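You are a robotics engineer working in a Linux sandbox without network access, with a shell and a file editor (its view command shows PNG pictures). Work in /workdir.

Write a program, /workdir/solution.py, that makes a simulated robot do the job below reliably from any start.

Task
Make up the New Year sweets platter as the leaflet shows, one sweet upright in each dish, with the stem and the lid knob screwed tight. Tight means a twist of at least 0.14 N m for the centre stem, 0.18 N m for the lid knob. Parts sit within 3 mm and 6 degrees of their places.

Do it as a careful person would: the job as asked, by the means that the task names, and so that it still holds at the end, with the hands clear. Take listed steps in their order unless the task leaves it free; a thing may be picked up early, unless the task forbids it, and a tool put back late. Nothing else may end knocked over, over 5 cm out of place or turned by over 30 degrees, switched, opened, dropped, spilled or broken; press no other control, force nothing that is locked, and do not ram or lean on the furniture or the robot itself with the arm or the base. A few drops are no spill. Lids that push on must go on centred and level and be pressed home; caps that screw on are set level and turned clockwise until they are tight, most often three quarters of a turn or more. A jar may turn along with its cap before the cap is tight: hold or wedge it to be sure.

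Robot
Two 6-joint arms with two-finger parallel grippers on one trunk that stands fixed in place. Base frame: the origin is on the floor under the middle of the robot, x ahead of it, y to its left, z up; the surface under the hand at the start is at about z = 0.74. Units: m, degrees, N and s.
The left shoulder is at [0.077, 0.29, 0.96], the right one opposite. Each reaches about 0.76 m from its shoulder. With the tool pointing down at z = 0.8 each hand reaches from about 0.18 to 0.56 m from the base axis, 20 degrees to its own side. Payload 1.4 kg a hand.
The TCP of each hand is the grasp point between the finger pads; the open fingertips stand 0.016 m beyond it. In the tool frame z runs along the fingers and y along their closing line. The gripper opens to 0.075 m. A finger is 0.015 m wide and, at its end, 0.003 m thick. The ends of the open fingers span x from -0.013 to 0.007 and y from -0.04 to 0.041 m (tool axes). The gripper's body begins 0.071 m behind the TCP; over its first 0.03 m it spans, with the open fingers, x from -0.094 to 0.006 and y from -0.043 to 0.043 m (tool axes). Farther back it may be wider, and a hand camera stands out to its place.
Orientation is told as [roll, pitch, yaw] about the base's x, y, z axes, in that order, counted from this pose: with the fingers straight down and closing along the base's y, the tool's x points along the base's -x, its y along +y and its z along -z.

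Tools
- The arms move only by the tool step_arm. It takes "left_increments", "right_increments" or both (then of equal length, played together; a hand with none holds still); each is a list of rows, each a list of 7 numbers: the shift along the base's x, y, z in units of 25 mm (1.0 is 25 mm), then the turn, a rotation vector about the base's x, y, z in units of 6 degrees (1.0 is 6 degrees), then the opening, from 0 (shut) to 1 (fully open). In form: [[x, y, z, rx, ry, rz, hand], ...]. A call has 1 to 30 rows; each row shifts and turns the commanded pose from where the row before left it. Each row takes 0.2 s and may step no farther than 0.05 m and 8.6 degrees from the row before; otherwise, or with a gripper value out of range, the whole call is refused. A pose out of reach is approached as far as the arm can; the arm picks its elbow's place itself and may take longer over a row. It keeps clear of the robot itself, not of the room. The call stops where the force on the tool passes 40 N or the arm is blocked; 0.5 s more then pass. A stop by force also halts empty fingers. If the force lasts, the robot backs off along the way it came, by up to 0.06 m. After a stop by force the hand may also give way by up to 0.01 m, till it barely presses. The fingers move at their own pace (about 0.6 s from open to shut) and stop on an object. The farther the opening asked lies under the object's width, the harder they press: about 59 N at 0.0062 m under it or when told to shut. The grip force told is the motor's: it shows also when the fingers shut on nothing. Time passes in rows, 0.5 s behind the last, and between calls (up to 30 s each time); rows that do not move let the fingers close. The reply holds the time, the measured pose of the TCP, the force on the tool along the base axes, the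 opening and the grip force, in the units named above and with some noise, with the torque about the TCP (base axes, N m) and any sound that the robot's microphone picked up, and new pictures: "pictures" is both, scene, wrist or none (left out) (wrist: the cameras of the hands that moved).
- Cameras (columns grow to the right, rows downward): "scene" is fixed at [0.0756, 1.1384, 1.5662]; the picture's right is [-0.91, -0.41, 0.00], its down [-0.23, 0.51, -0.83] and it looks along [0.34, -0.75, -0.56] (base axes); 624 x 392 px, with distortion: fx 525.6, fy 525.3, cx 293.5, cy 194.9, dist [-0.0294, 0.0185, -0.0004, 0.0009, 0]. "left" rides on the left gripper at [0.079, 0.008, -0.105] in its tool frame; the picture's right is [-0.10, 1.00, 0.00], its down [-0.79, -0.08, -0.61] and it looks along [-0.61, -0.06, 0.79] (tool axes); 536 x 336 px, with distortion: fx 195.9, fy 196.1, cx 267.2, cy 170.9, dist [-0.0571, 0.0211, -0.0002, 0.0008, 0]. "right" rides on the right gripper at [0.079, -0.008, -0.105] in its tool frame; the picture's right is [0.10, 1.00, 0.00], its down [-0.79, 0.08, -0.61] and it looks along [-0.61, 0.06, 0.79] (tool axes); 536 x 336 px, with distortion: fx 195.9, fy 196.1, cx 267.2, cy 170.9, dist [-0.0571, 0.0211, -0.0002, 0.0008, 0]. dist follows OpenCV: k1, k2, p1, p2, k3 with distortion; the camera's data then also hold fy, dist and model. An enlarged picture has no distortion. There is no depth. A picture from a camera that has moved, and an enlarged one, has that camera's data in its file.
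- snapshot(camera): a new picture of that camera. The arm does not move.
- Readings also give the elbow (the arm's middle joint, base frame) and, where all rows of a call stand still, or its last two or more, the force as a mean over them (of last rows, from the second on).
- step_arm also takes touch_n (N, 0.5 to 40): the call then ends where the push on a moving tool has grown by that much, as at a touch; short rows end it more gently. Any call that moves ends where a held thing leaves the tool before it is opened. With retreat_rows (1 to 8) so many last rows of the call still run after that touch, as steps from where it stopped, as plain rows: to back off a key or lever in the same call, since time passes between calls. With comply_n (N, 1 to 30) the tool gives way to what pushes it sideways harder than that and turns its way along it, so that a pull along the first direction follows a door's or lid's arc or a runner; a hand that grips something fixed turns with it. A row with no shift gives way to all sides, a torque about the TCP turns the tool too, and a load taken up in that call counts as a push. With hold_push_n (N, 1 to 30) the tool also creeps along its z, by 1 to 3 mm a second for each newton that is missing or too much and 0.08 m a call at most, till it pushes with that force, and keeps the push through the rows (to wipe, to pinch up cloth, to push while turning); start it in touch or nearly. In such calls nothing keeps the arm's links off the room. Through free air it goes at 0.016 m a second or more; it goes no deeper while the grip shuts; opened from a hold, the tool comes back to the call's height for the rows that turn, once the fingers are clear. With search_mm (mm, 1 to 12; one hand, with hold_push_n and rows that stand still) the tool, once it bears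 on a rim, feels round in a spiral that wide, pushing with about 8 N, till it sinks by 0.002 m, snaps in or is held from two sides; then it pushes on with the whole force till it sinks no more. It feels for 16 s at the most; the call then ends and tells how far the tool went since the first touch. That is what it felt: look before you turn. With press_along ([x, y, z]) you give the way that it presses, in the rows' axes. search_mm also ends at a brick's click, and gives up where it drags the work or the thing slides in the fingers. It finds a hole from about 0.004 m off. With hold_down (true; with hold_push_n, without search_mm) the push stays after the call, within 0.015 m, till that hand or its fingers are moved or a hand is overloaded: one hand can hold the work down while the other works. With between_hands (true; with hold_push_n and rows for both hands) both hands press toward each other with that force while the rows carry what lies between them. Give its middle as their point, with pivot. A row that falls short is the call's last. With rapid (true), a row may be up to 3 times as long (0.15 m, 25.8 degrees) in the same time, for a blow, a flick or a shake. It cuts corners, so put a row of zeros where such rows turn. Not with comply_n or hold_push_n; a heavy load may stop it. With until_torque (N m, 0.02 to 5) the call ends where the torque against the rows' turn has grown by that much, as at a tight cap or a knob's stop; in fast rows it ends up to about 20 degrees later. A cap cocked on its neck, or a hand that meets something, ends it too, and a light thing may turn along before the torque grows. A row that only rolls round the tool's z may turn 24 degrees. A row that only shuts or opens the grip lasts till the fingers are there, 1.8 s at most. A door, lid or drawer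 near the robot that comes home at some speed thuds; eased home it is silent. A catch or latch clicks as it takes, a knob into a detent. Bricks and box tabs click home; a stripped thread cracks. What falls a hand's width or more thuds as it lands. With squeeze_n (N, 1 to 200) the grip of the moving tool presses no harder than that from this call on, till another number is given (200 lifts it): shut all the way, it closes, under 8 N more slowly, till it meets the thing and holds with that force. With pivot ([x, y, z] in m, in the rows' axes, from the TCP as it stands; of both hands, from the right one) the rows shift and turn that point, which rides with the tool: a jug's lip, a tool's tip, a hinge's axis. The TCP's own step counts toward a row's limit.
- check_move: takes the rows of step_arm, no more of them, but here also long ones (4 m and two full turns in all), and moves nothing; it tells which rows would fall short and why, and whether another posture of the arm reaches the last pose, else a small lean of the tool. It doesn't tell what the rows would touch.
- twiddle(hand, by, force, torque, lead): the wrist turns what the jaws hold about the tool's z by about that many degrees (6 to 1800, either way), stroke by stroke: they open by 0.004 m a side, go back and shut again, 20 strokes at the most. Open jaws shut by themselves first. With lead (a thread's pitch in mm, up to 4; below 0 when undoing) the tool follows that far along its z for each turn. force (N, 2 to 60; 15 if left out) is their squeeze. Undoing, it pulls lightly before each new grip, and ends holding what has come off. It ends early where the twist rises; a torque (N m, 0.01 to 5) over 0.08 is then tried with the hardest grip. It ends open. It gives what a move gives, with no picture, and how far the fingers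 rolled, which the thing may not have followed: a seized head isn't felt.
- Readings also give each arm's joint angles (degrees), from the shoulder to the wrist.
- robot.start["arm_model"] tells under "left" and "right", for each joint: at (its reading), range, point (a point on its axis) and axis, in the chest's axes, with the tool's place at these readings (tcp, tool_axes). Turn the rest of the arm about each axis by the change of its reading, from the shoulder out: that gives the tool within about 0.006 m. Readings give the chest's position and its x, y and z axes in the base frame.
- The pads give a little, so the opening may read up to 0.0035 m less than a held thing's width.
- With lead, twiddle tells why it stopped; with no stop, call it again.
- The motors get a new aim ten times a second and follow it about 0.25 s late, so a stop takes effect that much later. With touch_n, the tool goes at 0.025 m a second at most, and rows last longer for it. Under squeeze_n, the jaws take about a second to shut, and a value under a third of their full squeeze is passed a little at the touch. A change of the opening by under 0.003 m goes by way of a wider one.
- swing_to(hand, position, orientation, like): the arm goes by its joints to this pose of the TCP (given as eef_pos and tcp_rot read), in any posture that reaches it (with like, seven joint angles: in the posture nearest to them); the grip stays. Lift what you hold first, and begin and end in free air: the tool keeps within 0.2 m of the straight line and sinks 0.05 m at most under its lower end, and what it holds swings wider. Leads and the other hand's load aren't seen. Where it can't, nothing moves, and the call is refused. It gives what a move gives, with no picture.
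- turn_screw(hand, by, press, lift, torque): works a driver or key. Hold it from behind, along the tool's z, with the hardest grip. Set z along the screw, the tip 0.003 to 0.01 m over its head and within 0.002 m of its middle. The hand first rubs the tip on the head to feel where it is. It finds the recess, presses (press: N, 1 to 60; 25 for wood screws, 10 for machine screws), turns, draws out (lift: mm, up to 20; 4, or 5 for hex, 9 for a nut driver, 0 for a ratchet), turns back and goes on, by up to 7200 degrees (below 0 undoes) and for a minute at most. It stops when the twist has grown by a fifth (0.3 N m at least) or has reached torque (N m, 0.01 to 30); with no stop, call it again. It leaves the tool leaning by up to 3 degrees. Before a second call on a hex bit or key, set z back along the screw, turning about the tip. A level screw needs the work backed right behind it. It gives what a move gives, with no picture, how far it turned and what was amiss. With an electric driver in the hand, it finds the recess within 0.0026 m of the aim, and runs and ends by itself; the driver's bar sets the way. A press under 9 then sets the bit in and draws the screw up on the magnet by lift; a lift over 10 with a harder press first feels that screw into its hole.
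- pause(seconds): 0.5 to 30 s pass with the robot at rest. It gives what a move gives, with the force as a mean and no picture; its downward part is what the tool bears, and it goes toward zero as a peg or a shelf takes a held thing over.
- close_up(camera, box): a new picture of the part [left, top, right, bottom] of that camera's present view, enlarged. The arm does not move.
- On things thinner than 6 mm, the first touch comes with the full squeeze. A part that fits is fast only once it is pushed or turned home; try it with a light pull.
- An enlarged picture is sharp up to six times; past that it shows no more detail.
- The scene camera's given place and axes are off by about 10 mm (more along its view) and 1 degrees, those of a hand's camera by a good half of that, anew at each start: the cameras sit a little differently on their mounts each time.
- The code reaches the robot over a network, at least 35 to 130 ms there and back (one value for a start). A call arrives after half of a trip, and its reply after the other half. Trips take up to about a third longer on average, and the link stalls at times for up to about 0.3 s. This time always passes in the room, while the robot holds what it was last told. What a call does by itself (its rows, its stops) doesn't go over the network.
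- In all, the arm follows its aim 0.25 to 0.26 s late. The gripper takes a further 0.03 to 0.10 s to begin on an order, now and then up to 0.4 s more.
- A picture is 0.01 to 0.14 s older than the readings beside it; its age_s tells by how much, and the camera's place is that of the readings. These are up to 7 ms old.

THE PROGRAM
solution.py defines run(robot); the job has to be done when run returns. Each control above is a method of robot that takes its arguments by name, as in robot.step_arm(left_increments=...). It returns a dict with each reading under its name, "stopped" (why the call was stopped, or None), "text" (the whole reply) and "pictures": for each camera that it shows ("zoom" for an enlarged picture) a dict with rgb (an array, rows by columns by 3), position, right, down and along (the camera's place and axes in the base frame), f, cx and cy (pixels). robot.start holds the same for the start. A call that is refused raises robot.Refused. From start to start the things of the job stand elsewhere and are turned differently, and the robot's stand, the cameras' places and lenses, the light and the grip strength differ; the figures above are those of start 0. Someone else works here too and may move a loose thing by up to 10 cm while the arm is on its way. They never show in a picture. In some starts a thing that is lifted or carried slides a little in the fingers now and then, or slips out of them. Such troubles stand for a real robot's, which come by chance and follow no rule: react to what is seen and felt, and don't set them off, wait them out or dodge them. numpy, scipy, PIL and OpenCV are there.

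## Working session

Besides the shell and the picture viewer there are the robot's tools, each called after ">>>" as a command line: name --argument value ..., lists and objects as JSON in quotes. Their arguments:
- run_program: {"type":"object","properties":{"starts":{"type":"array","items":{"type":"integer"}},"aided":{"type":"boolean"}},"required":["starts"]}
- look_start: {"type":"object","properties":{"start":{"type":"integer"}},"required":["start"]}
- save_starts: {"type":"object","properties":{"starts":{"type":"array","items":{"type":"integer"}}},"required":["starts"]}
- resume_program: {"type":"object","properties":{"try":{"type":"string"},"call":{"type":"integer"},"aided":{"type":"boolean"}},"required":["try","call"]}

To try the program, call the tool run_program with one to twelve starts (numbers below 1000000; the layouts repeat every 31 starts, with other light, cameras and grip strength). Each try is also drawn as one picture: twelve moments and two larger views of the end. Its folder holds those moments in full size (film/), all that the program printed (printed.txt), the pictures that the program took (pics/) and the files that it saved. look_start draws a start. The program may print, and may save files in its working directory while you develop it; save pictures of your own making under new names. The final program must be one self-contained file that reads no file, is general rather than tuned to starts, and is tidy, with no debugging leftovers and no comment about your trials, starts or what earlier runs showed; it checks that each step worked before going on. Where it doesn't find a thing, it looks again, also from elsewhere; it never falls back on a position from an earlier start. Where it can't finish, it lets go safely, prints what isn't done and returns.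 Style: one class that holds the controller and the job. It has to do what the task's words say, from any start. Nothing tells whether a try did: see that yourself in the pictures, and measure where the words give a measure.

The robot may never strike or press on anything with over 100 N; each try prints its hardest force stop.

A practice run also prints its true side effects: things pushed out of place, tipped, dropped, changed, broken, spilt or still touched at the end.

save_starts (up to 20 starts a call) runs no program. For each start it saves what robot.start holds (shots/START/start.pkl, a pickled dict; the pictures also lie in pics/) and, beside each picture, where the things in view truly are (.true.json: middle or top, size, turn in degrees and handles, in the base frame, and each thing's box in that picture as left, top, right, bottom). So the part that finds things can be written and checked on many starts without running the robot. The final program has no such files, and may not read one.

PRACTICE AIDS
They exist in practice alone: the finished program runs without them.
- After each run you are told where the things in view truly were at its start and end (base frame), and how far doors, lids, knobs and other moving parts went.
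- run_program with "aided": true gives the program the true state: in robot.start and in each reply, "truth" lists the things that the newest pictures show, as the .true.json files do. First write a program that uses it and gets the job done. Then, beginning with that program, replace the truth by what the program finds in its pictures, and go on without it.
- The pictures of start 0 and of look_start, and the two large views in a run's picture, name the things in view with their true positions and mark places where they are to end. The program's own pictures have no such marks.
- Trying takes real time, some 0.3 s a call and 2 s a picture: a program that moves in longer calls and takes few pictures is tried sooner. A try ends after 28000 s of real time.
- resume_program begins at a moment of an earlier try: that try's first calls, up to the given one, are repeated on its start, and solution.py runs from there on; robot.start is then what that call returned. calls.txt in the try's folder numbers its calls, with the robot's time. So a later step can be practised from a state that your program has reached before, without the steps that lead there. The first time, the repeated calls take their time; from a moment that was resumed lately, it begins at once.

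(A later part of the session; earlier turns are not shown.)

```bash
cd /workdir; cat src/a_geometry.py; cat src/d_plan.py
```

```text
"""Makes up the New Year sweets platter, guided by the two hand cameras."""
from itertools import product
from types import SimpleNamespace

import cv2
import numpy as np

# ---------------------------------------------------------------- geometry

DEG = np.pi / 180
UP = np.array([0.0, 0.0, 1.0])
TABLE = 0.74


def rotation(vector):
    return cv2.Rodrigues(np.array(vector, float))[0]


def turn_of(R):
    return cv2.Rodrigues(np.array(R, float))[0].ravel()


def rx(angle):
    return rotation([angle, 0, 0])


def ry(angle):
    return rotation([0, angle, 0])


def rz(angle):
    return rotation([0, 0, angle])


def pose(position=(0, 0, 0), R=np.eye(3)):
    T = np.eye(4)
    T[:3, :3], T[:3, 3] = R, position
    return T


def inverse(T):
    return pose(-T[:3, :3].T @ T[:3, 3], T[:3, :3].T)


def apply(T, points):
    return np.asarray(points) @ T[:3, :3].T + T[:3, 3]


def moved(T, step):
    """T shifted by step[:3] and turned about its own origin by step[3:], in the outer axes."""
    return pose(T[:3, 3] + step[:3], rotation(step[3:]) @ T[:3, :3])


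def step_between(A, B):
    return np.r_[B[:3, 3] - A[:3, 3], turn_of(B[:3, :3] @ A[:3, :3].T)]


def raised(T, height):
    return pose(T[:3, 3] + height * UP, T[:3, :3])


def standing(xy, yaw=0.0):
    return pose([*xy, TABLE], rz(yaw))


def heading(T):
    return np.arctan2(T[1, 0] - T[0, 1], T[0, 0] + T[1, 1])


def lean_of(T):
    return np.arccos(np.clip(T[2, 2], -1, 1))


def apart(A, B):
    """The level distance between two poses."""
    return np.linalg.norm(A[:2, 3] - B[:2, 3])


def wrapped(angle, period=2 * np.pi):
    return (angle + period / 2) % period - period / 2


def unit(v):
    return v / np.linalg.norm(v, axis=-1, keepdims=True)


def skew(v):
    return np.array([[0, -v[2], v[1]], [v[2], 0, -v[0]], [-v[1], v[0], 0]])


def turning_about(centre, point):
    """Turns a body's shift and turn as told at centre into those as told at point."""
    return np.block([[np.eye(3), skew(centre - point)], [np.zeros((3, 3)), np.eye(3)]])


# ---------------------------------------------------------------- the arms

SIDES = {"left": 1.0, "right": -1.0}
DOWN = np.diag([-1.0, 1.0, -1.0])
WRIST_TO_TCP = np.array([0.044, 0.0, 0.1663])
UPPER_ARM, FOREARM, WRIST_DROP = 0.264, np.array([0.245, 0.0, 0.06]), 0.074
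JOINT_LOW = np.array([-148, -88, 24, -88, 2, -118]) * DEG
JOINT_HIGH = np.array([173, 118, 175, 88, 178, 118]) * DEG
LINK_MASSES = np.array([1.4, 1.0, 0.45, 0.4, 0.7])
STIFFNESS = np.array([80, 80, 80, 10, 10, 10])
SAG = np.array([0, 0.25, 0.1, 0.07, 0, 0]) * DEG
SHOULDER, PLUNGERS = np.eye(6)[1], [1, 3]


def arm_base(side):
    return np.array([0.06, 0.3 * SIDES[side], 0.96])


def bearing(side, T):
    x, y = T[:2, 3] - arm_base(side)[:2]
    return np.arctan2(y, x)


def chain(side, q):
    """The tool's pose, and a point on and the direction of each joint's axis."""
    s, base = SIDES[side], arm_base(side)
    swing = rz(-s * q[0])
    shoulder = base + 0.02 * swing[:, 0]
    elbow = shoulder + UPPER_ARM * (swing @ ry(q[1]))[:, 2]
    wrist = elbow + swing @ ry(q[1] + q[2] - np.pi / 2) @ FOREARM
    pitched = swing @ ry(q[1] + q[2] + q[3] - np.pi)
    hand = wrist - WRIST_DROP * pitched[:, 2]
    leant = pitched @ rx(s * (q[4] - np.pi / 2))
    R = leant @ rz(s * q[5]) @ DOWN
    points = np.array([base, shoulder, elbow, wrist, hand, hand])
    axes = np.array([-s * UP, swing[:, 1], swing[:, 1], swing[:, 1], s * pitched[:, 0], s * leant[:, 2]])
    return pose(hand + R @ WRIST_TO_TCP, R), points, axes


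def forward(side, q):
    return chain(side, q)[0]


def jacobian(side, q, point):
    """How a body that rides on the tool shifts at this point, and turns, with each joint."""
    _, points, axes = chain(side, q)
    return np.vstack([np.cross(axes, point - points).T, axes.T])


def joints_at(side, T, straightest=0.0):
    """The joint angles for a tool pose; where it is too far, the elbow goes as straight as allowed."""
    s, R = SIDES[side], T[:3, :3]
    hand = T[:3, 3] - R @ WRIST_TO_TCP - arm_base(side)
    swing = np.arctan2(hand[1], hand[0])
    M = rz(-swing) @ R @ DOWN
    pitch = np.arctan2(M[0, 2], M[2, 2])
    out = np.hypot(hand[0], hand[1]) - 0.02 + WRIST_DROP * np.sin(pitch)
    up = hand[2] + WRIST_DROP * np.cos(pitch)
    a, b, crook = UPPER_ARM, np.linalg.norm(FOREARM), np.arctan2(FOREARM[2], FOREARM[0])
    bend = max(straightest - crook, np.arccos(np.clip((out * out + up * up - a * a - b * b) / (2 * a * b), -1, 1)))
    shoulder = np.arctan2(out, up) - np.arctan2(b * np.sin(bend), a + b * np.cos(bend))
    elbow = bend + crook
    return np.array([-s * swing, shoulder, elbow, pitch + np.pi - shoulder - elbow,
                     np.pi / 2 - s * np.arcsin(np.clip(M[1, 2], -1, 1)), s * np.arctan2(M[1, 0], M[1, 1])])


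def joint_room(q):
    return min((q - JOINT_LOW).min(), (JOINT_HIGH - q).min())


def gravity_torques(side, q):
    T, points, axes = chain(side, q)
    centres = np.vstack([(points[1:5] + points[2:]) / 2, points[5] + 0.06 * T[:3, 2]])
    weights = np.triu(np.ones((6, 5)), -1) * LINK_MASSES * 9.81
    levers = weights @ centres - weights.sum(1)[:, None] * points
    return (axes * np.cross(levers, -UP)).sum(1)


def read_pose(reply, side):
    roll, pitch, yaw = np.array(reply[side + "_tcp_rot"]) * DEG
    return pose(reply[side + "_eef_pos"], rz(yaw) @ ry(pitch) @ rx(roll) @ DOWN)


def angles_of(T):
    """Roll, pitch and yaw in degrees, as the robot tells a tool's orientation."""
    M = T[:3, :3] @ DOWN
    return np.array([np.arctan2(M[2, 1], M[2, 2]), -np.arcsin(M[2, 0]), np.arctan2(M[1, 0], M[0, 0])]) / DEG


def read_joints(reply, side):
    """The joint readings, with their rounding evened out by the tool's pose."""
    q = np.delete(reply[side + "_joint angles"], 2) * DEG
    T = forward(side, q)
    weight = 1 / np.repeat([1.5e-4, 7e-4], 3)
    A = np.vstack([jacobian(side, q, T[:3, 3]) * weight[:, None], np.eye(6) / 6e-4])
    b = np.r_[step_between(T, read_pose(reply, side)) * weight, np.zeros(6)]
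    return q + np.linalg.lstsq(A, b, rcond=None)[0]


def tool_axes(yaw, tilt=0.0):
    """Fingers down and closing level, leant by tilt so that they point out along yaw."""
    return rz(yaw) @ ry(-tilt) @ DOWN


def sweep(side, A, B):
    """Tool poses from A to B that swing round the shoulder and keep a held thing level."""
    base, ends = arm_base(side)[:2], []
    for T in (A, B):
        x, y = T[:2, 3] - base
        swing, twist = np.arctan2(y, x), heading(T[:3, :3] @ DOWN)
        lean = turn_of(rz(-twist) @ T[:3, :3] @ DOWN)
        ends.append(np.r_[swing, np.hypot(x, y), T[2, 3], swing + wrapped(twist - swing), lean])
    count = int(np.linalg.norm((ends[1] - ends[0]) / [0.07, 0.035, 0.035, 0.13, 0.13, 0.13, 0.13])) + 2
    return [pose([*(base + out * rz(swing)[:2, 0]), z], rz(twist) @ rotation(lean) @ DOWN)
            for swing, out, z, twist, *lean in np.linspace(*ends, count)]


# The readings come from the motors. The tool lies off them by the gears' give and play, which are
# the robot's own, and by errors that are measured anew each time: the joints' zeros (0:6), the
# camera's seat (6:12) and the arm's seat (12:17).
GIVE = np.array([0, 0.048, 0, 0.62, 1.68, 0]) * DEG
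PLAY = np.array([0.18, 0.089, 0.034, 0.058, 0.086, 0.1]) * DEG
ERROR_MEANS = np.r_[np.zeros(16), -1.0 * DEG]
ERROR_SPREADS = np.r_[[3 * DEG] * 6, [0.008] * 3, [0.6 * DEG] * 3, [0.012] * 3, 0.3 * DEG, 0.45 * DEG]
ERROR_DRIFTS = np.r_[[0.04 * DEG] * 6, np.zeros(11)]


def arm_seat(side, errors):
    base = pose(arm_base(side))
    return moved(base, np.r_[errors[12:17], 0]) @ inverse(base)


def true_tool(side, bent, errors):
    """The tool's true pose for joint readings that give and play have been added to."""
    return arm_seat(side, errors) @ forward(side, bent + errors[:6])


def sensitivity(side, bent, errors, mount, point):
    """How a thing that the camera sees at this point seems to shift and turn with each error."""
    tool = true_tool(side, bent, errors)
    eye = apply(tool, mount[:3, 3] + errors[6:9])
    return np.hstack([jacobian(side, bent + errors[:6], apply(inverse(arm_seat(side, errors)), point)),
                      turning_about(eye, point) @ np.kron(np.eye(2), tool[:3, :3]),
                      turning_about(arm_base(side), point)[:, :5]])


def rough_readings(side, T, errors):
    return joints_at(side, inverse(arm_seat(side, errors)) @ T, JOINT_LOW[2] + errors[2] + 2 * DEG) - errors[:6]


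def readings_for(side, T, errors):
    """The joint readings at which the tool truly has this pose, or comes near it."""
    q = rough_readings(side, T, errors)
    return np.clip(q - GIVE * gravity_torques(side, q), JOINT_LOW + 1.5 * DEG, JOINT_HIGH - 1.5 * DEG)


def friction_lag(side, q):
    """How far a joint's aim must lead it to make it move."""
    return ([0.4, 0.31, 0.9, 0.62, 0.75, 0.7] + np.abs(gravity_torques(side, q)) * [0, 0.11, 0, 0.59, 0, 0]) * DEG


def pushing(side, q, force):
    """How far the joints' aims must lie beyond them for the tool to push with this force."""
    return force @ jacobian(side, q, forward(side, q)[:3, 3])[:3] / STIFFNESS


# ---------------------------------------------------------------- room, grasps and seats

CELL, MAP_CORNER, MAP_SIZE = 0.002, np.array([0.0, -0.9]), np.array([500, 900])


def cells(points):
    return np.int32(np.clip(np.round((points[..., :2] - MAP_CORNER) / CELL), 0, MAP_SIZE - 1))


def height_map(things, margin):
    """The height of what stands on each cell of the table, with everything widened by margin."""
    lines = []
    for thing in things:
        if lean_of(thing.T) < 20 * DEG:
            lines += [(apply(thing.T, line), width) for line, width in RELIEFS[thing.kind]]
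        else:
            points = apply(thing.T, body_points(thing.kind))
            hull = points[cv2.convexHull(cells(points), returnPoints=False)[:, 0]]
            lines.append((np.c_[hull[:, :2], np.full(len(hull), points[:, 2].max())], 0))
    ground = np.full(MAP_SIZE, TABLE, np.float32)
    for line, width in sorted(lines, key=lambda item: item[0][:, 2].max()):
        corners, top = [cells(line)[:, ::-1].copy()], float(line[:, 2].max())
        if not width:
            cv2.fillPoly(ground, corners, top)
        cv2.polylines(ground, corners, True, top, max(1, round((width + 2 * margin) / CELL)))
    return ground


def leaflet_room(leaflet):
    """Heights that keep the hands off the leaflet, which leans back from its foot."""
    x, y = np.indices(MAP_SIZE) * CELL + (MAP_CORNER - leaflet[:2, 3])[:, None, None]
    return np.float32(TABLE + np.clip((x + 0.004) * 1.6, 0, 0.3) * (np.abs(y) < LEAFLET_FOOT[0, 1] + 0.002))


def clearance(ground, points):
    return (points[..., 2] - ground[tuple(np.moveaxis(cells(points), -1, 0))]).min()


def distance_to_track(points, a, b):
    along = np.clip((points[..., :2] - a) @ (b - a) / max((b - a) @ (b - a), 1e-9), 0, 1)
    return np.linalg.norm(points[..., :2] - a - along[..., None] * (b - a), axis=-1)


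def pinches(places, tip_height, width, gaps, squeeze, tilts=(-10, 0, 10, 20, 30, 38, 45, 50)):
    """Grasps in a thing's frame at places (x, y, heading, drawback). The fingers close level, across the
    heading, end tip_height over the thing's foot, and stand open by gaps to take it and to let it go."""
    hands = [hand_points(width + gap) for gap in gaps]
    return [SimpleNamespace(
        tool=pose([x, y, tip_height + 0.008 * (np.cos(tilt) + max(np.sin(tilt), -np.sin(tilt) / 2))],
                  tool_axes(yaw, tilt)) @ pose([0.003, 0, -0.008]),
        width=width, openings=width + np.array(gaps), hands=hands, squeeze=squeeze, tilt=tilt,
        drawback=drawback + abs(tilt - 12 * DEG))
        for (x, y, yaw, drawback), tilt in product(places, np.array(tilts) * DEG)]


def grasps():
    arc = [(*(rz(a) @ [DISH_ARC - DISH_WALL / 2, 0, 0] - [DISH_MIDDLE, 0, 0])[:2], a + turn, 2 * abs(a))
           for a in np.array([0, -13, 13]) * DEG for turn in (np.pi / 2, -np.pi / 2)]
    sides = [(*(rz(s * 30 * DEG) @ [0.072, -s * (DISH_GAP + DISH_WALL / 2), 0] - [DISH_MIDDLE, 0, 0])[:2],
              s * 30 * DEG + turn, 0.3) for s in (1, -1) for turn in (0, np.pi)]
    rim = [(*rz(a * DEG)[:2, 0] * 0.1149, a * DEG + turn, 0)
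           for a in (*range(-10, 350, 60), *range(10, 360, 60)) for turn in (np.pi / 2, -np.pi / 2)]
    dish, middle, tight = pinches(arc + sides, 0.0125, 0.0036, (0.024, 0.01), 40), [(0, 0, 0, 0)], [(0, 0, 0, 1.5)]
    return dict(platter=pinches(rim, 0.008, 0.0098, (0.022, 0.016), 30, (0, 10, 20, 30)), cream=dish, green=dish,
                jelly=pinches(middle, 0.021, 0.043, (0.024, 0.01), 10) + pinches(tight, 0.023, 0.043, (0.012, 0.01), 10),
                ingot=pinches(middle, 0.011, 0.032, (0.024, 0.009), 10) + pinches(tight, 0.011, 0.032, (0.012, 0.009), 10)
                + pinches([(0, 0, np.pi / 2, 0.8)], 0.012, 0.047, (0.022, 0.007), 10),
                stem=pinches(middle, 0.015, 0.0235, (0.026, 0.018), 45) + pinches(tight, 0.022, 0.0235, (0.014, 0.012), 45),
                knob=pinches(middle, 0.0035, 0.027, (0.024, 0.016), 45),
                lid=pinches(middle, LID_TOP + 0.0025, 0.0285, (0.024, 0.016), 40))


GRASPS = grasps()
SCREW_GRASPS = dict(stem=pinches([(0, 0, 0, 0)], 0.017, 0.0235, (0.026, 0.016), 12, [15])[0],
                    knob=pinches([(0, 0, 0, 0)], 0.0045, 0.027, (0.024, 0.014), 12, [15])[0])


def seats():
    """The leaflet's places in the platter's frame. A thing is guided from entry above its seat and comes to
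    rest at rest above it. It lands at the first of the marks and is rubbed to the others until it drops in."""
    def seat(kind, T, entry=0.0, rest=0.0, marks=(0.0,)):
        return SimpleNamespace(kind=kind, T=T, entry=entry, rest=rest, marks=np.array(marks), thing=None)

    found = [seat("stem", pose(HUB_TOP * UP), STUD_LENGTH, THREAD_LENGTH, (-0.0025, 0.004)),
             seat("lid", pose(RIM_TOP * UP), BOSS_TOP - LID_TOP + STUD_LENGTH, 0, (-0.0015, 0.004)),
             seat("knob", pose((RIM_TOP + BOSS_TOP) * UP), STUD_LENGTH, THREAD_LENGTH, (-0.0025, 0.004))]
    for k in range(6):
        bay = pose(FLOOR * UP, rz(k * 60 * DEG)) @ pose([DISH_MIDDLE + 0.001, 0, 0])
        found += [seat(DISHES[k % 2], bay, RIB_TOP - FLOOR, 0, (0.0005, 0.0035, -0.0025)),
                  seat(SWEETS[k % 2], bay @ pose([0.001, 0, 0.002], rz(np.pi / 2)))]
    return found
```

```bash
cd /workdir; cat src/b_shapes.py; cat dev/spy.py; cat dev/mkshort.py; cat dev/build.py
```

```text
# ---------------------------------------------------------------- the things and the hand
# A thing's frame has its origin under its middle, with z up. A dish's x points to its curved wall,
# an ingot's x along its length and the platter's x through a bay that takes a cream dish.

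PLATTER_RADIUS, RIM_BORE, RIM_TOP, RIB_TOP, FLOOR, HUB_TOP = 0.1189, 0.1108, 0.0157, 0.0142, 0.006, 0.0115
DISH_ARC, DISH_MIDDLE, DISH_FLAT, DISH_GAP, DISH_WALL, DISH_TOP = 0.1074, 0.0655, 0.0236, 0.0021, 0.0026, 0.024
LID_TOP, BOSS_TOP, STUD_LENGTH, THREAD_LENGTH = 0.038, 0.051, 0.0125, 0.004
LEAFLET_FOOT = np.array([[0.15, 0.21, 0], [0, 0.21, 0], [0, -0.21, 0], [0.15, -0.21, 0]])
DISHES, SWEETS, SMALL = ("cream", "green"), ("jelly", "ingot"), ("jelly", "ingot", "stem", "knob")

# socket: the height of the part that meets its seat first; leeway: how far off it may land and still go in;
# folds: in how many turns it looks the same; patch: the tint, radius and height of its telling colour.
KINDS = {key: SimpleNamespace(name=name, count=count, radius=radius, weight=weight, socket=socket, leeway=leeway,
                              folds=folds, patch=patch)
         for key, name, count, radius, weight, socket, leeway, folds, patch in [
    ("platter", "platter", 1, 0.119, 0, 0, 0.003, 6, ("red", 0.11, 0.01)),
    ("stem", "centre stem", 1, 0.013, 0.54, 0, 0.0009, 24, ("gold", 0.014, 0.022)),
    ("cream", "cream dish", 3, 0.058, 0.41, 0, 0.0014, 1, ("pale", 0.04, 0.015)),
    ("green", "green dish", 3, 0.058, 0.41, 0, 0.0014, 1, ("green", 0.04, 0.015)),
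    ("jelly", "jelly cup", 3, 0.022, 0.46, 0, 0.002, 24, ("gold", 0.018, 0.025)),
    ("ingot", "chocolate ingot", 3, 0.024, 0.6, 0, 0.002, 2, ("gold", 0.018, 0.016)),
    ("lid", "lid", 1, 0.118, 1.5, LID_TOP, 0.0015, 24, ("red", 0.014, 0.046)),
    ("knob", "lid knob", 1, 0.014, 0.4, 0, 0.0009, 24, ("gold", 0.014, 0.013))]}

# Mixes of red, green and blue that rise into a thing, whatever lies behind it.
RED, GOLD, WHITE = (0.7, -0.7, 0), (0, 1, -1.3), (-0.3, 0.3, 1)
GREEN, ORANGE, GREY = (-1, 0.8, 0.2), (0.7, 0, -1), (-1, -0.5, 2)
LIGHT, DARK, LIT_RED, LIT_GREEN = (0.4, 0.7, 0.7), (-0.4, -0.7, -0.7), (1, -0.2, -0.2), (0.2, 1, 0.6)


def ring(radius, z, across=None, corners=48):
    a = np.linspace(0, 2 * np.pi, corners + 1)
    return np.c_[radius * np.cos(a), (across or radius) * np.sin(a), np.full(len(a), z)]


def dome(radius, z0, z1):
    return [ring(radius * np.cos(a), z0 + (z1 - z0) * np.sin(a)) for a in (0, 0.3, 0.6, 0.9, 1.2, 1.5)]


def petal(inset, z):
    """A dish's outline, anticlockwise."""
    radius, flat, gap = DISH_ARC - inset, DISH_FLAT + inset, DISH_GAP + inset
    half = (flat / 2 - gap) / np.cos(30 * DEG)
    a = np.linspace(-1, 1, 25) * (30 * DEG - np.arcsin(gap / radius))
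    xy = np.vstack([[flat, -half], np.c_[radius * np.cos(a), radius * np.sin(a)], [flat, half], [flat, -half]])
    return np.c_[xy - [DISH_MIDDLE, 0], np.full(len(xy), z)]


def trace(line, count):
    """Evenly spaced points along a line of corners, and its direction at each."""
    s = np.r_[0, np.cumsum(np.linalg.norm(np.diff(line, axis=0), axis=1))]
    at = (np.arange(count) + 0.5) / count * s[-1]
    ahead, here, behind = (np.transpose([np.interp(at + d * s[-1] / count, s, c) for c in line.T])
                           for d in (0.3, 0, -0.3))
    return here, unit(ahead - behind)


def crease(line, count, colour, sign=1, facing=(-2, 2)):
    """Edge rows along a level line: point, direction, the way the colour rises, the colour,
    and the range in which the line's right-hand side must face the eye for the edge to show."""
    points, along = trace(line, count)
    return np.c_[points, along, sign * np.cross(UP, along), np.tile(np.r_[colour, facing], (count, 1))]


def lump(lines, colour, count):
    """A convex body whose outline is an edge."""
    return np.vstack(lines), colour, count


# A finger's cuts: tool z, its two edges in x, its inner and outer face beyond half the opening.
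FINGER = np.array([[0.016, 0.0052, -0.0069, 0.0003, 0.0029], [-0.007, 0.006, -0.0255, 0.0003, 0.0062],
                   [-0.032, 0.006, -0.0524, 0.003, 0.02], [-0.06, 0.006, -0.08, 0.003, 0.03]])


def finger_lumps(width, pieces=3):
    cuts = [[[x, width / 2 + y, z] for x, y in product(sizes[:2], sizes[2:])] for z, *sizes in FINGER]
    return [np.vstack(cuts[k:k + 2]) * [1, side, 1] for k in range(pieces) for side in (1, -1)]


def hand_points(width):
    """Points all over the hand and its camera, in the tool's frame."""
    def block(*spans, pitch=0.011):
        axes = [np.linspace(low, high, int((high - low) / pitch) + 2) for low, high in spans]
        return np.stack(np.meshgrid(*axes), -1).reshape(-1, 3)

    cuts = [[np.interp(-z, -FINGER[:, 0], sizes) for sizes in FINGER.T] for z in np.arange(0.016, -0.06, -0.005)]
    finger = np.vstack([block((x1, x0), (y0, y1), (z, z), pitch=0.007) for z, x0, x1, y0, y1 in cuts])
    finger += [0, width / 2, 0]
    half = max(0.05, width / 2 + 0.033)
    return np.vstack([finger, finger * [1, -1, 1], block((-0.094, 0.006), (-half, half), (-0.07, -0.06)),
                      block((-0.075, -0.013), (-0.031, 0.031), (-0.2, -0.08), pitch=0.03),
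                      block((0.0, 0.102), (-0.023, 0.023), (-0.133, -0.103), pitch=0.016)])


def looks():
    """For each kind, its creases and its lumps."""
    rim, bore = petal(0, DISH_TOP), petal(DISH_WALL, DISH_TOP)
    edge, turned_to, turned_away = ring(PLATTER_RADIUS, RIM_TOP, corners=120), (0.15, 2), (-2, -0.1)
    ribs = [crease(np.array([[r0, y, RIB_TOP], [r1, y, RIB_TOP]]) @ rz(a).T, 12, LIGHT, 1, turned_to)
            for a in np.arange(30, 360, 60) * DEG for r0, r1, y in ((0.026, 0.1, -0.0004), (0.1, 0.026, 0.0004))]
    return dict(
        platter=([crease(edge, 110, RED, 1, (-2, 0.05)), crease(edge, 110, LIT_RED, 1, (0.2, 2)),
                  crease(ring(RIM_BORE, RIM_TOP, corners=120), 90, LIGHT, -1, (-2, -0.2)),
                  crease(ring(0.0201, HUB_TOP), 24, LIGHT, 1, turned_to), *ribs], []),
        cream=([crease(rim, 80, WHITE), crease(bore, 70, LIGHT, -1, turned_away)], []),
        green=([crease(rim, 80, GREEN, 1, (-2, 0.1)), crease(rim, 80, LIT_GREEN, 1, (0.1, 2)),
                crease(bore, 70, LIT_GREEN, -1, turned_away), crease(petal(0, 0), 40, GREEN, 1, turned_to)], []),
        jelly=([crease(ring(0.022, 0.032), 36, WHITE), crease(ring(0.0182, 0.032), 30, ORANGE)],
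               [lump([ring(0.0146, 0), ring(0.0195, 0.03)], ORANGE, 40),
                lump([ring(0.022, 0.032), ring(0.022, 0.031)], None, 0)]),
        ingot=([], [lump([ring(0.0168, 0, 0.0111), ring(0.021, 0.0167, 0.0139)], GOLD, 50),
                    lump([ring(0.024, 0.0202, 0.0165), ring(0.0213, 0.0222, 0.0149)], GOLD, 60),
                    lump(dome(0.0108, 0.0202, 0.031), GOLD, 30)]),
        knob=([], [lump([ring(0.0134, 0), ring(0.0134, 0.0125), *dome(0.012, 0.0125, 0.024)], GOLD, 60)]),
        stem=([], [lump([ring(0.0121, 0), ring(0.0121, 0.0378)], GOLD, 60),
                   lump([ring(0.0026, 0.038), ring(0.0026, 0.0655), ring(0.0015, 0.0675)], GREY, 24)]),
        lid=([crease(ring(0.0039, BOSS_TOP), 10, RED, -1)],
             [lump([ring(0.015, LID_TOP), ring(0.015, BOSS_TOP)], RED, 36)]),
        skirt=([], [lump([ring(r, z, corners=120) for r, z in ((0.1179, 0), (0.1179, 0.0337), (0.109, LID_TOP))],
                         GREY, 90)]),
        leaflet=([crease(LEAFLET_FOOT, 120, GREY)], []),
        fingers=([], [lump([piece], DARK, 50) for piece in finger_lumps(0.075)]))


def reliefs():
    """For each kind, level lines with their width as seen from above; no width means filled."""
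    dish = [(petal(0, 0.003), 0), (petal(DISH_WALL / 2, DISH_TOP), DISH_WALL)]
    ribs = [(np.array([[0, 0, RIB_TOP], [RIM_BORE, 0, RIB_TOP]]) @ rz(a).T, 0.003) for a in np.arange(30, 360, 60) * DEG]
    return dict(platter=[(ring(PLATTER_RADIUS, FLOOR), 0), (ring(0.115, RIM_TOP), 0.008), (ring(0.003, 0.024), 0), *ribs],
                cream=dish, green=dish, jelly=[(ring(0.022, 0.032), 0)],
                ingot=[(ring(0.024, 0.022, 0.0165), 0), (ring(0.011, 0.031), 0)], knob=[(ring(0.014, 0.026), 0)],
                stem=[(ring(0.0124, 0.038), 0), (ring(0.003, 0.068), 0)],
                lid=[(ring(0.118, LID_TOP), 0), (ring(0.015, BOSS_TOP), 0)])


LOOKS, RELIEFS = looks(), reliefs()


def body_points(kind):
    """Points round a thing's top and foot."""
    top = np.vstack([trace(line, 40)[0] for line, _ in RELIEFS[kind]])
    return np.vstack([top, top * [1, 1, 0]])


def contours(eye, lumps):
    """Edge rows along the outline that a union of convex lumps shows to the eye."""
    ahead = unit(-eye)
    across = unit(np.cross(ahead, [0.01, 0.02, 1]))
    axes = np.c_[across, np.cross(ahead, across), ahead]

    def flat(points):
        p = (points - eye) @ axes
        return p[:, :2] / np.maximum(p[:, 2:], 1e-3)

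    hulls = [p[cv2.convexHull(np.float32(1000 * flat(p)), returnPoints=False)[:, 0]] for p, _, _ in lumps]
    hulls = [np.vstack([h, h[:1]]) for h in hulls]
    rows = []
    for hull, (body, colour, count) in zip(hulls, lumps):
        if colour is None:
            continue
        points, along = trace(hull, count)
        shown = np.ones(count, bool)
        for other in (flat(h) for h in hulls if h is not hull):
            sides, offsets = unit(np.diff(other, axis=0)), flat(points)[:, None] - other[:-1]
            shown &= (sides[:, 0] * offsets[..., 1] - sides[:, 1] * offsets[..., 0]).min(1) < -0.001
        rows.append(np.c_[points, along, unit(body.mean(0) - points), np.tile(colour, (count, 1))][shown])
    return rows


def edges(parts, eye):
    """The edges that a rigid group of (look, pose) shows to an eye, both in the group's frame."""
    rows = []
    for look, T in parts:
        (creases, lumps), own_eye = LOOKS[look], apply(inverse(T), eye)
        found = contours(own_eye, lumps) if lumps else []
        if creases:
            c = np.vstack(creases)
            facing = (np.cross(c[:, 3:6], UP) * unit(own_eye - c[:, :3])).sum(1)
            found.append(c[(facing > c[:, 12]) & (facing <= c[:, 13]), :12])
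        e = np.vstack(found)
        rows.append(np.c_[apply(T, e[:, :3]), e[:, 3:6] @ T[:3, :3].T, e[:, 6:9] @ T[:3, :3].T, e[:, 9:]])
    return np.vstack(rows)


def alone(kind):
    return [(look, np.eye(4)) for look in (("lid", "skirt") if kind == "lid" else (kind,))]




# ================================================================ DEV HOOKS
import pickle, sys, time, traceback, functools
np.set_printoptions(linewidth=200, suppress=True, precision=4)
KIND={'round platter':('platter',90),'cream petal dish':('cream',90),'green petal dish':('green',90),'jelly cup':('jelly',0),'chocolate ingot':('ingot',0),'platter lid':('lid',0),'centre stem':('stem',0),'lid knob':('knob',0)}
class Spy:
    def __init__(s,robot):
        s.robot=robot;s.start=robot.start;s.Refused=robot.Refused;s.log=[];s.last=robot.start;s.truth=robot.start.get('truth',[]);s.n=0
    def __getattr__(s,name):
        def call(**k):
            s.n+=1
            r=getattr(s.robot,name)(**k)
            s.log.append((name,k,{a:({c:{d:e for d,e in p.items() if d!='rgb'} for c,p in b.items()} if a=='pictures' else b) for a,b in r.items()}))
            if 'left_eef_pos' in r: s.last=r
            if r.get('truth') and r.get('pictures'): s.truth=r['truth']
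            if r.get('stopped'): say('   !! stop:',r['stopped'][:150])
            for l in r.get('text','').split('\n'):
                if 'heard' in l or 'out of reach' in l: say('   !!',l[:200])
            return r
        return call
DEV=SimpleNamespace(spy=None,out=sys.stdout,depth=0,job=None)
def say(*a): print(f'{DEV.spy.n:4d} {DEV.spy.last["time"]:6.1f}',' '*DEV.depth,*a,file=DEV.out,flush=True)
def truth_of(kind,T):
    c=[t for t in DEV.spy.truth if KIND.get(t['name'],(0,))[0]==kind]
    if not c or T is None: return 'no truth'
    t=min(c,key=lambda t:np.hypot(*(np.array(t['centre'][:2])-T[:2,3])))
    mid=apply(T,[0,0,dict(stem=.034,lid=.025).get(kind,.013)]);f=KINDS[kind].folds
    return 'err mm %s z %.1f yaw %.1f tilt est %.1f true %s'%(((mid[:2]-t['centre'][:2])*1e3).round(1),(T[2,3]-t['foot_top_z'][0])*1e3,0 if f==24 else wrapped(heading(T)/DEG-t['yaw']-KIND[t['name']][1],360/f),lean_of(T)/DEG,t['tilt'])
def fT(T): return 'None' if T is None else '[%.1f %.1f %.1f y%.0f]'%(T[0,3]*1e3,T[1,3]*1e3,(T[2,3]-TABLE)*1e3,heading(T)/DEG)
def hook_(name,before=None,after=None):
    f=getattr(Job,name)
    @functools.wraps(f)
    def g(self,*a,**k):
        if before: say(name,before(self,*a,**k))
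        DEV.depth+=1
        try: r=f(self,*a,**k)
        finally: DEV.depth-=1
        if after: say(name,'->',after(self,r,*a,**k))
        return r
    setattr(Job,name,g)
def ft(arm): r=DEV.spy.last;return 'F %s M %s w %.4f'%(r[arm.side+'_ft_force'],r[arm.side+'_ft_torque'],arm.width)
def fmove(m): return f'{m.arm.side} {m.thing.kind}#{m.thing.number} {fT(m.source)} to {fT(m.goal)} {"seat" if m.seat else "spot"} strain {m.strain:.2f} tilt {np.arccos(-m.grasp.tool[2,2])/DEG:.0f} at {(m.grasp.tool[:2,3]*1e3).round()}'
def all_things(j):
    DEV.spy.truth=getattr(DEV,'all',DEV.spy.start.get('truth',[]))
    return ''.join(f'\n      {t.kind}#{t.number} {"LOST" if t.lost else fT(t.T)} {truth_of(t.kind,t.T)}' for t in j.things)+''.join(f'\n      {a.side} {(a.errors[:6]/DEG).round(1)} {(a.errors[6:9]*1e3).round(1)} {(a.errors[9:12]/DEG).round(2)} {(a.errors[12:15]*1e3).round(1)} {(a.errors[15:]/DEG).round(2)}' for a in j.arms.values())
hook_('make_out',after=lambda j,r,v:all_things(j))
hook_('check_fingers',after=lambda j,r,a:f'{a.side} {(a.errors[6:9]*1e3).round(1)} {(a.errors[9:12]/DEG).round(2)}')
hook_('carry',before=lambda j,m:fmove(m))
hook_('drag',before=lambda j,g:fT(j.platter.T)+' to '+fT(g),after=lambda j,r,g:fT(j.platter.T)+truth_of('platter',j.platter.T))
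hook_('hook',before=lambda j,t:fT(t.T))
hook_('recover',before=lambda j:'')
hook_('screw_down',before=lambda j,t:t.kind)
hook_('pick',after=lambda j,r,m:ft(m.arm))
hook_('measure',after=None)
hook_('recognise',after=lambda j,r,v,t:f'{t.kind} {r} {fT(t.T)} {truth_of(t.kind,t.T)}')
hook_('look_after',after=lambda j,r,v,t:f'{t.kind} {fT(t.T)} {truth_of(t.kind,t.T)}')
_ch=Job.check_hold
def ch_(j,a):
    h=a.held;_ch(j,a);T=j.tool(a);say('check_hold',f'change {(step_between(T@h,T@a.held)/np.repeat([1e-3,DEG],3)).round(1)} {truth_of(a.thing.kind,T@a.held)}')
Job.check_hold=ch_
_trim=Job.trim
def trim_(j,arm,point,goal,within,joint,others=PLUNGERS):
    def m(): return np.linalg.norm((apply(j.tool(arm,j.solved(arm,arm.q,point,goal,others)),point)-goal)[:2])*1e3
    n=DEV.spy.n;b=m();_trim(j,arm,point,goal,within,joint,others)
    if DEV.spy.n>n: say('trim',joint,'%.1f -> %.1f'%(b,m()),DEV.spy.n-n,'calls')
Job.trim=trim_
def rel(a,p,g): return (rz(-bearing(a.side,pose(g)))@(p-g)*1e3).round(1)
hook_('plunge',after=lambda j,r,a,p,g:f'miss {rel(a,r,g)} at z {(r[2]-TABLE)*1e3:.1f} '+ft(a))
_rub=Job.rub
def rub_(j,arm,point,place,sunk):
    tr=[rel(arm,apply(j.tool(arm),point),place).tolist()];send=j.send
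    def s2(*a,**k): r=send(*a,**k);tr.append(rel(arm,apply(j.tool(arm),point),place).tolist());return r
    j.send=s2
    try: r=_rub(j,arm,point,place,sunk)
    finally: del j.send
    say('rub',bool(r),str(tr).replace(',',''));return r
Job.rub=rub_
hook_('check_seat',after=lambda j,r,a,t,s,p:f'{t.kind} {((t.seated[:3,3]-p[:3,3])*1e3).round(1)}')
hook_('tighten',after=lambda j,r,a,*x:f'{bool(r)} q6 {a.q[5]/DEG:.1f} '+ft(a))
hook_('clasp',after=lambda j,r,a,*x:f'q6 {a.q[5]/DEG:.1f} z {(j.tool(a)[2,3]-TABLE)*1e3:.1f} '+ft(a))
class Cap(BaseException): pass
DEV.mishaps=0;DEV.states={};DEV.max_mishaps=6;DEV.max_time=2300
_rec=Job.recover
def rec_(j):
    DEV.mishaps+=1
    if DEV.mishaps>DEV.max_mishaps: raise Cap()
    _rec(j)
Job.recover=rec_
def checkpoint(name):
    f=getattr(Job,name)
    def g(j,*a):
        if DEV.spy.last['time']>DEV.max_time: raise Cap()
        S={k:v for k,v in vars(j).items() if k not in('robot','room')};S['room_z']=zlib.compress(j.room.tobytes())
        DEV.states[DEV.spy.n]=(name,a,pickle.dumps(S));say('==',name,*a);return f(j,*a)
    setattr(Job,name,g)
import zlib,base64
checkpoint('advance');checkpoint('draw_platter')
def restored(state):
    name,a,S=state;S=pickle.loads(S);j=Job.__new__(Job);j.room=np.frombuffer(zlib.decompress(S.pop('room_z')),np.float32).reshape(MAP_SIZE).copy();vars(j).update(S);j.robot=DEV.spy
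    for arm in j.arms.values():
        for m in [arm.move] if arm.move else []: m.grasp=min(GRASPS[m.thing.kind],key=lambda g:np.abs(g.tool-m.grasp.tool).sum())
    j.survey=lambda:True
    if name=='advance': j.draw_platter=lambda:True
    return j
def run(robot):
    DEV.spy=Spy(robot);DEV.out=open('out.txt','w');t0=time.process_time()
    globals()['print']=lambda *a,**k:(__import__('builtins').print(*a,**k),'file' in k or say('PRINT',*a))
    try:
        DEV.job=restored(pickle.loads(zlib.decompress(base64.b64decode(STATE)))) if 'STATE' in globals() else Job(DEV.spy)
        (globals().get('experiment') or Job.work)(DEV.job)
    except Cap: print('CAPPED')
    except BaseException:
        traceback.print_exc(file=DEV.out);raise
    finally:
        say('end; cpu',round(time.process_time()-t0))
        pickle.dump(dict(start={k:v for k,v in robot.start.items()},log=DEV.spy.log,states=DEV.states),open('log.pkl','wb'));DEV.out.close()
"""mkshort.py N...: dev/short.py makes these starts skip dishes and sweets."""
import sys,pickle
keys=[pickle.load(open(f'/workdir/shots/{n}/start.pkl','rb'))['left_joint angles'] for n in sys.argv[1:]]
open('/workdir/dev/short.py','w').write(f'''
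def experiment(j):
    if any(np.allclose(DEV.spy.start['left_joint angles'],k,atol=.25) for k in {[list(map(float,k)) for k in keys]}):
        adv=j.advance;j.advance=lambda kind: True if kind in DISHES+SWEETS else adv(kind);say('SHORT')
    j.work()
''')
"""build.py [final] [extra.py ...]"""
import sys,glob
src=''.join(open(f).read() for f in sorted(glob.glob('/workdir/src/[a-e]_*.py')))
if 'final' not in sys.argv:
    src+=open('/workdir/dev/spy.py').read()+''.join(open(f).read() for f in sys.argv[1:])
open('/workdir/solution.py','w').write(src)
```

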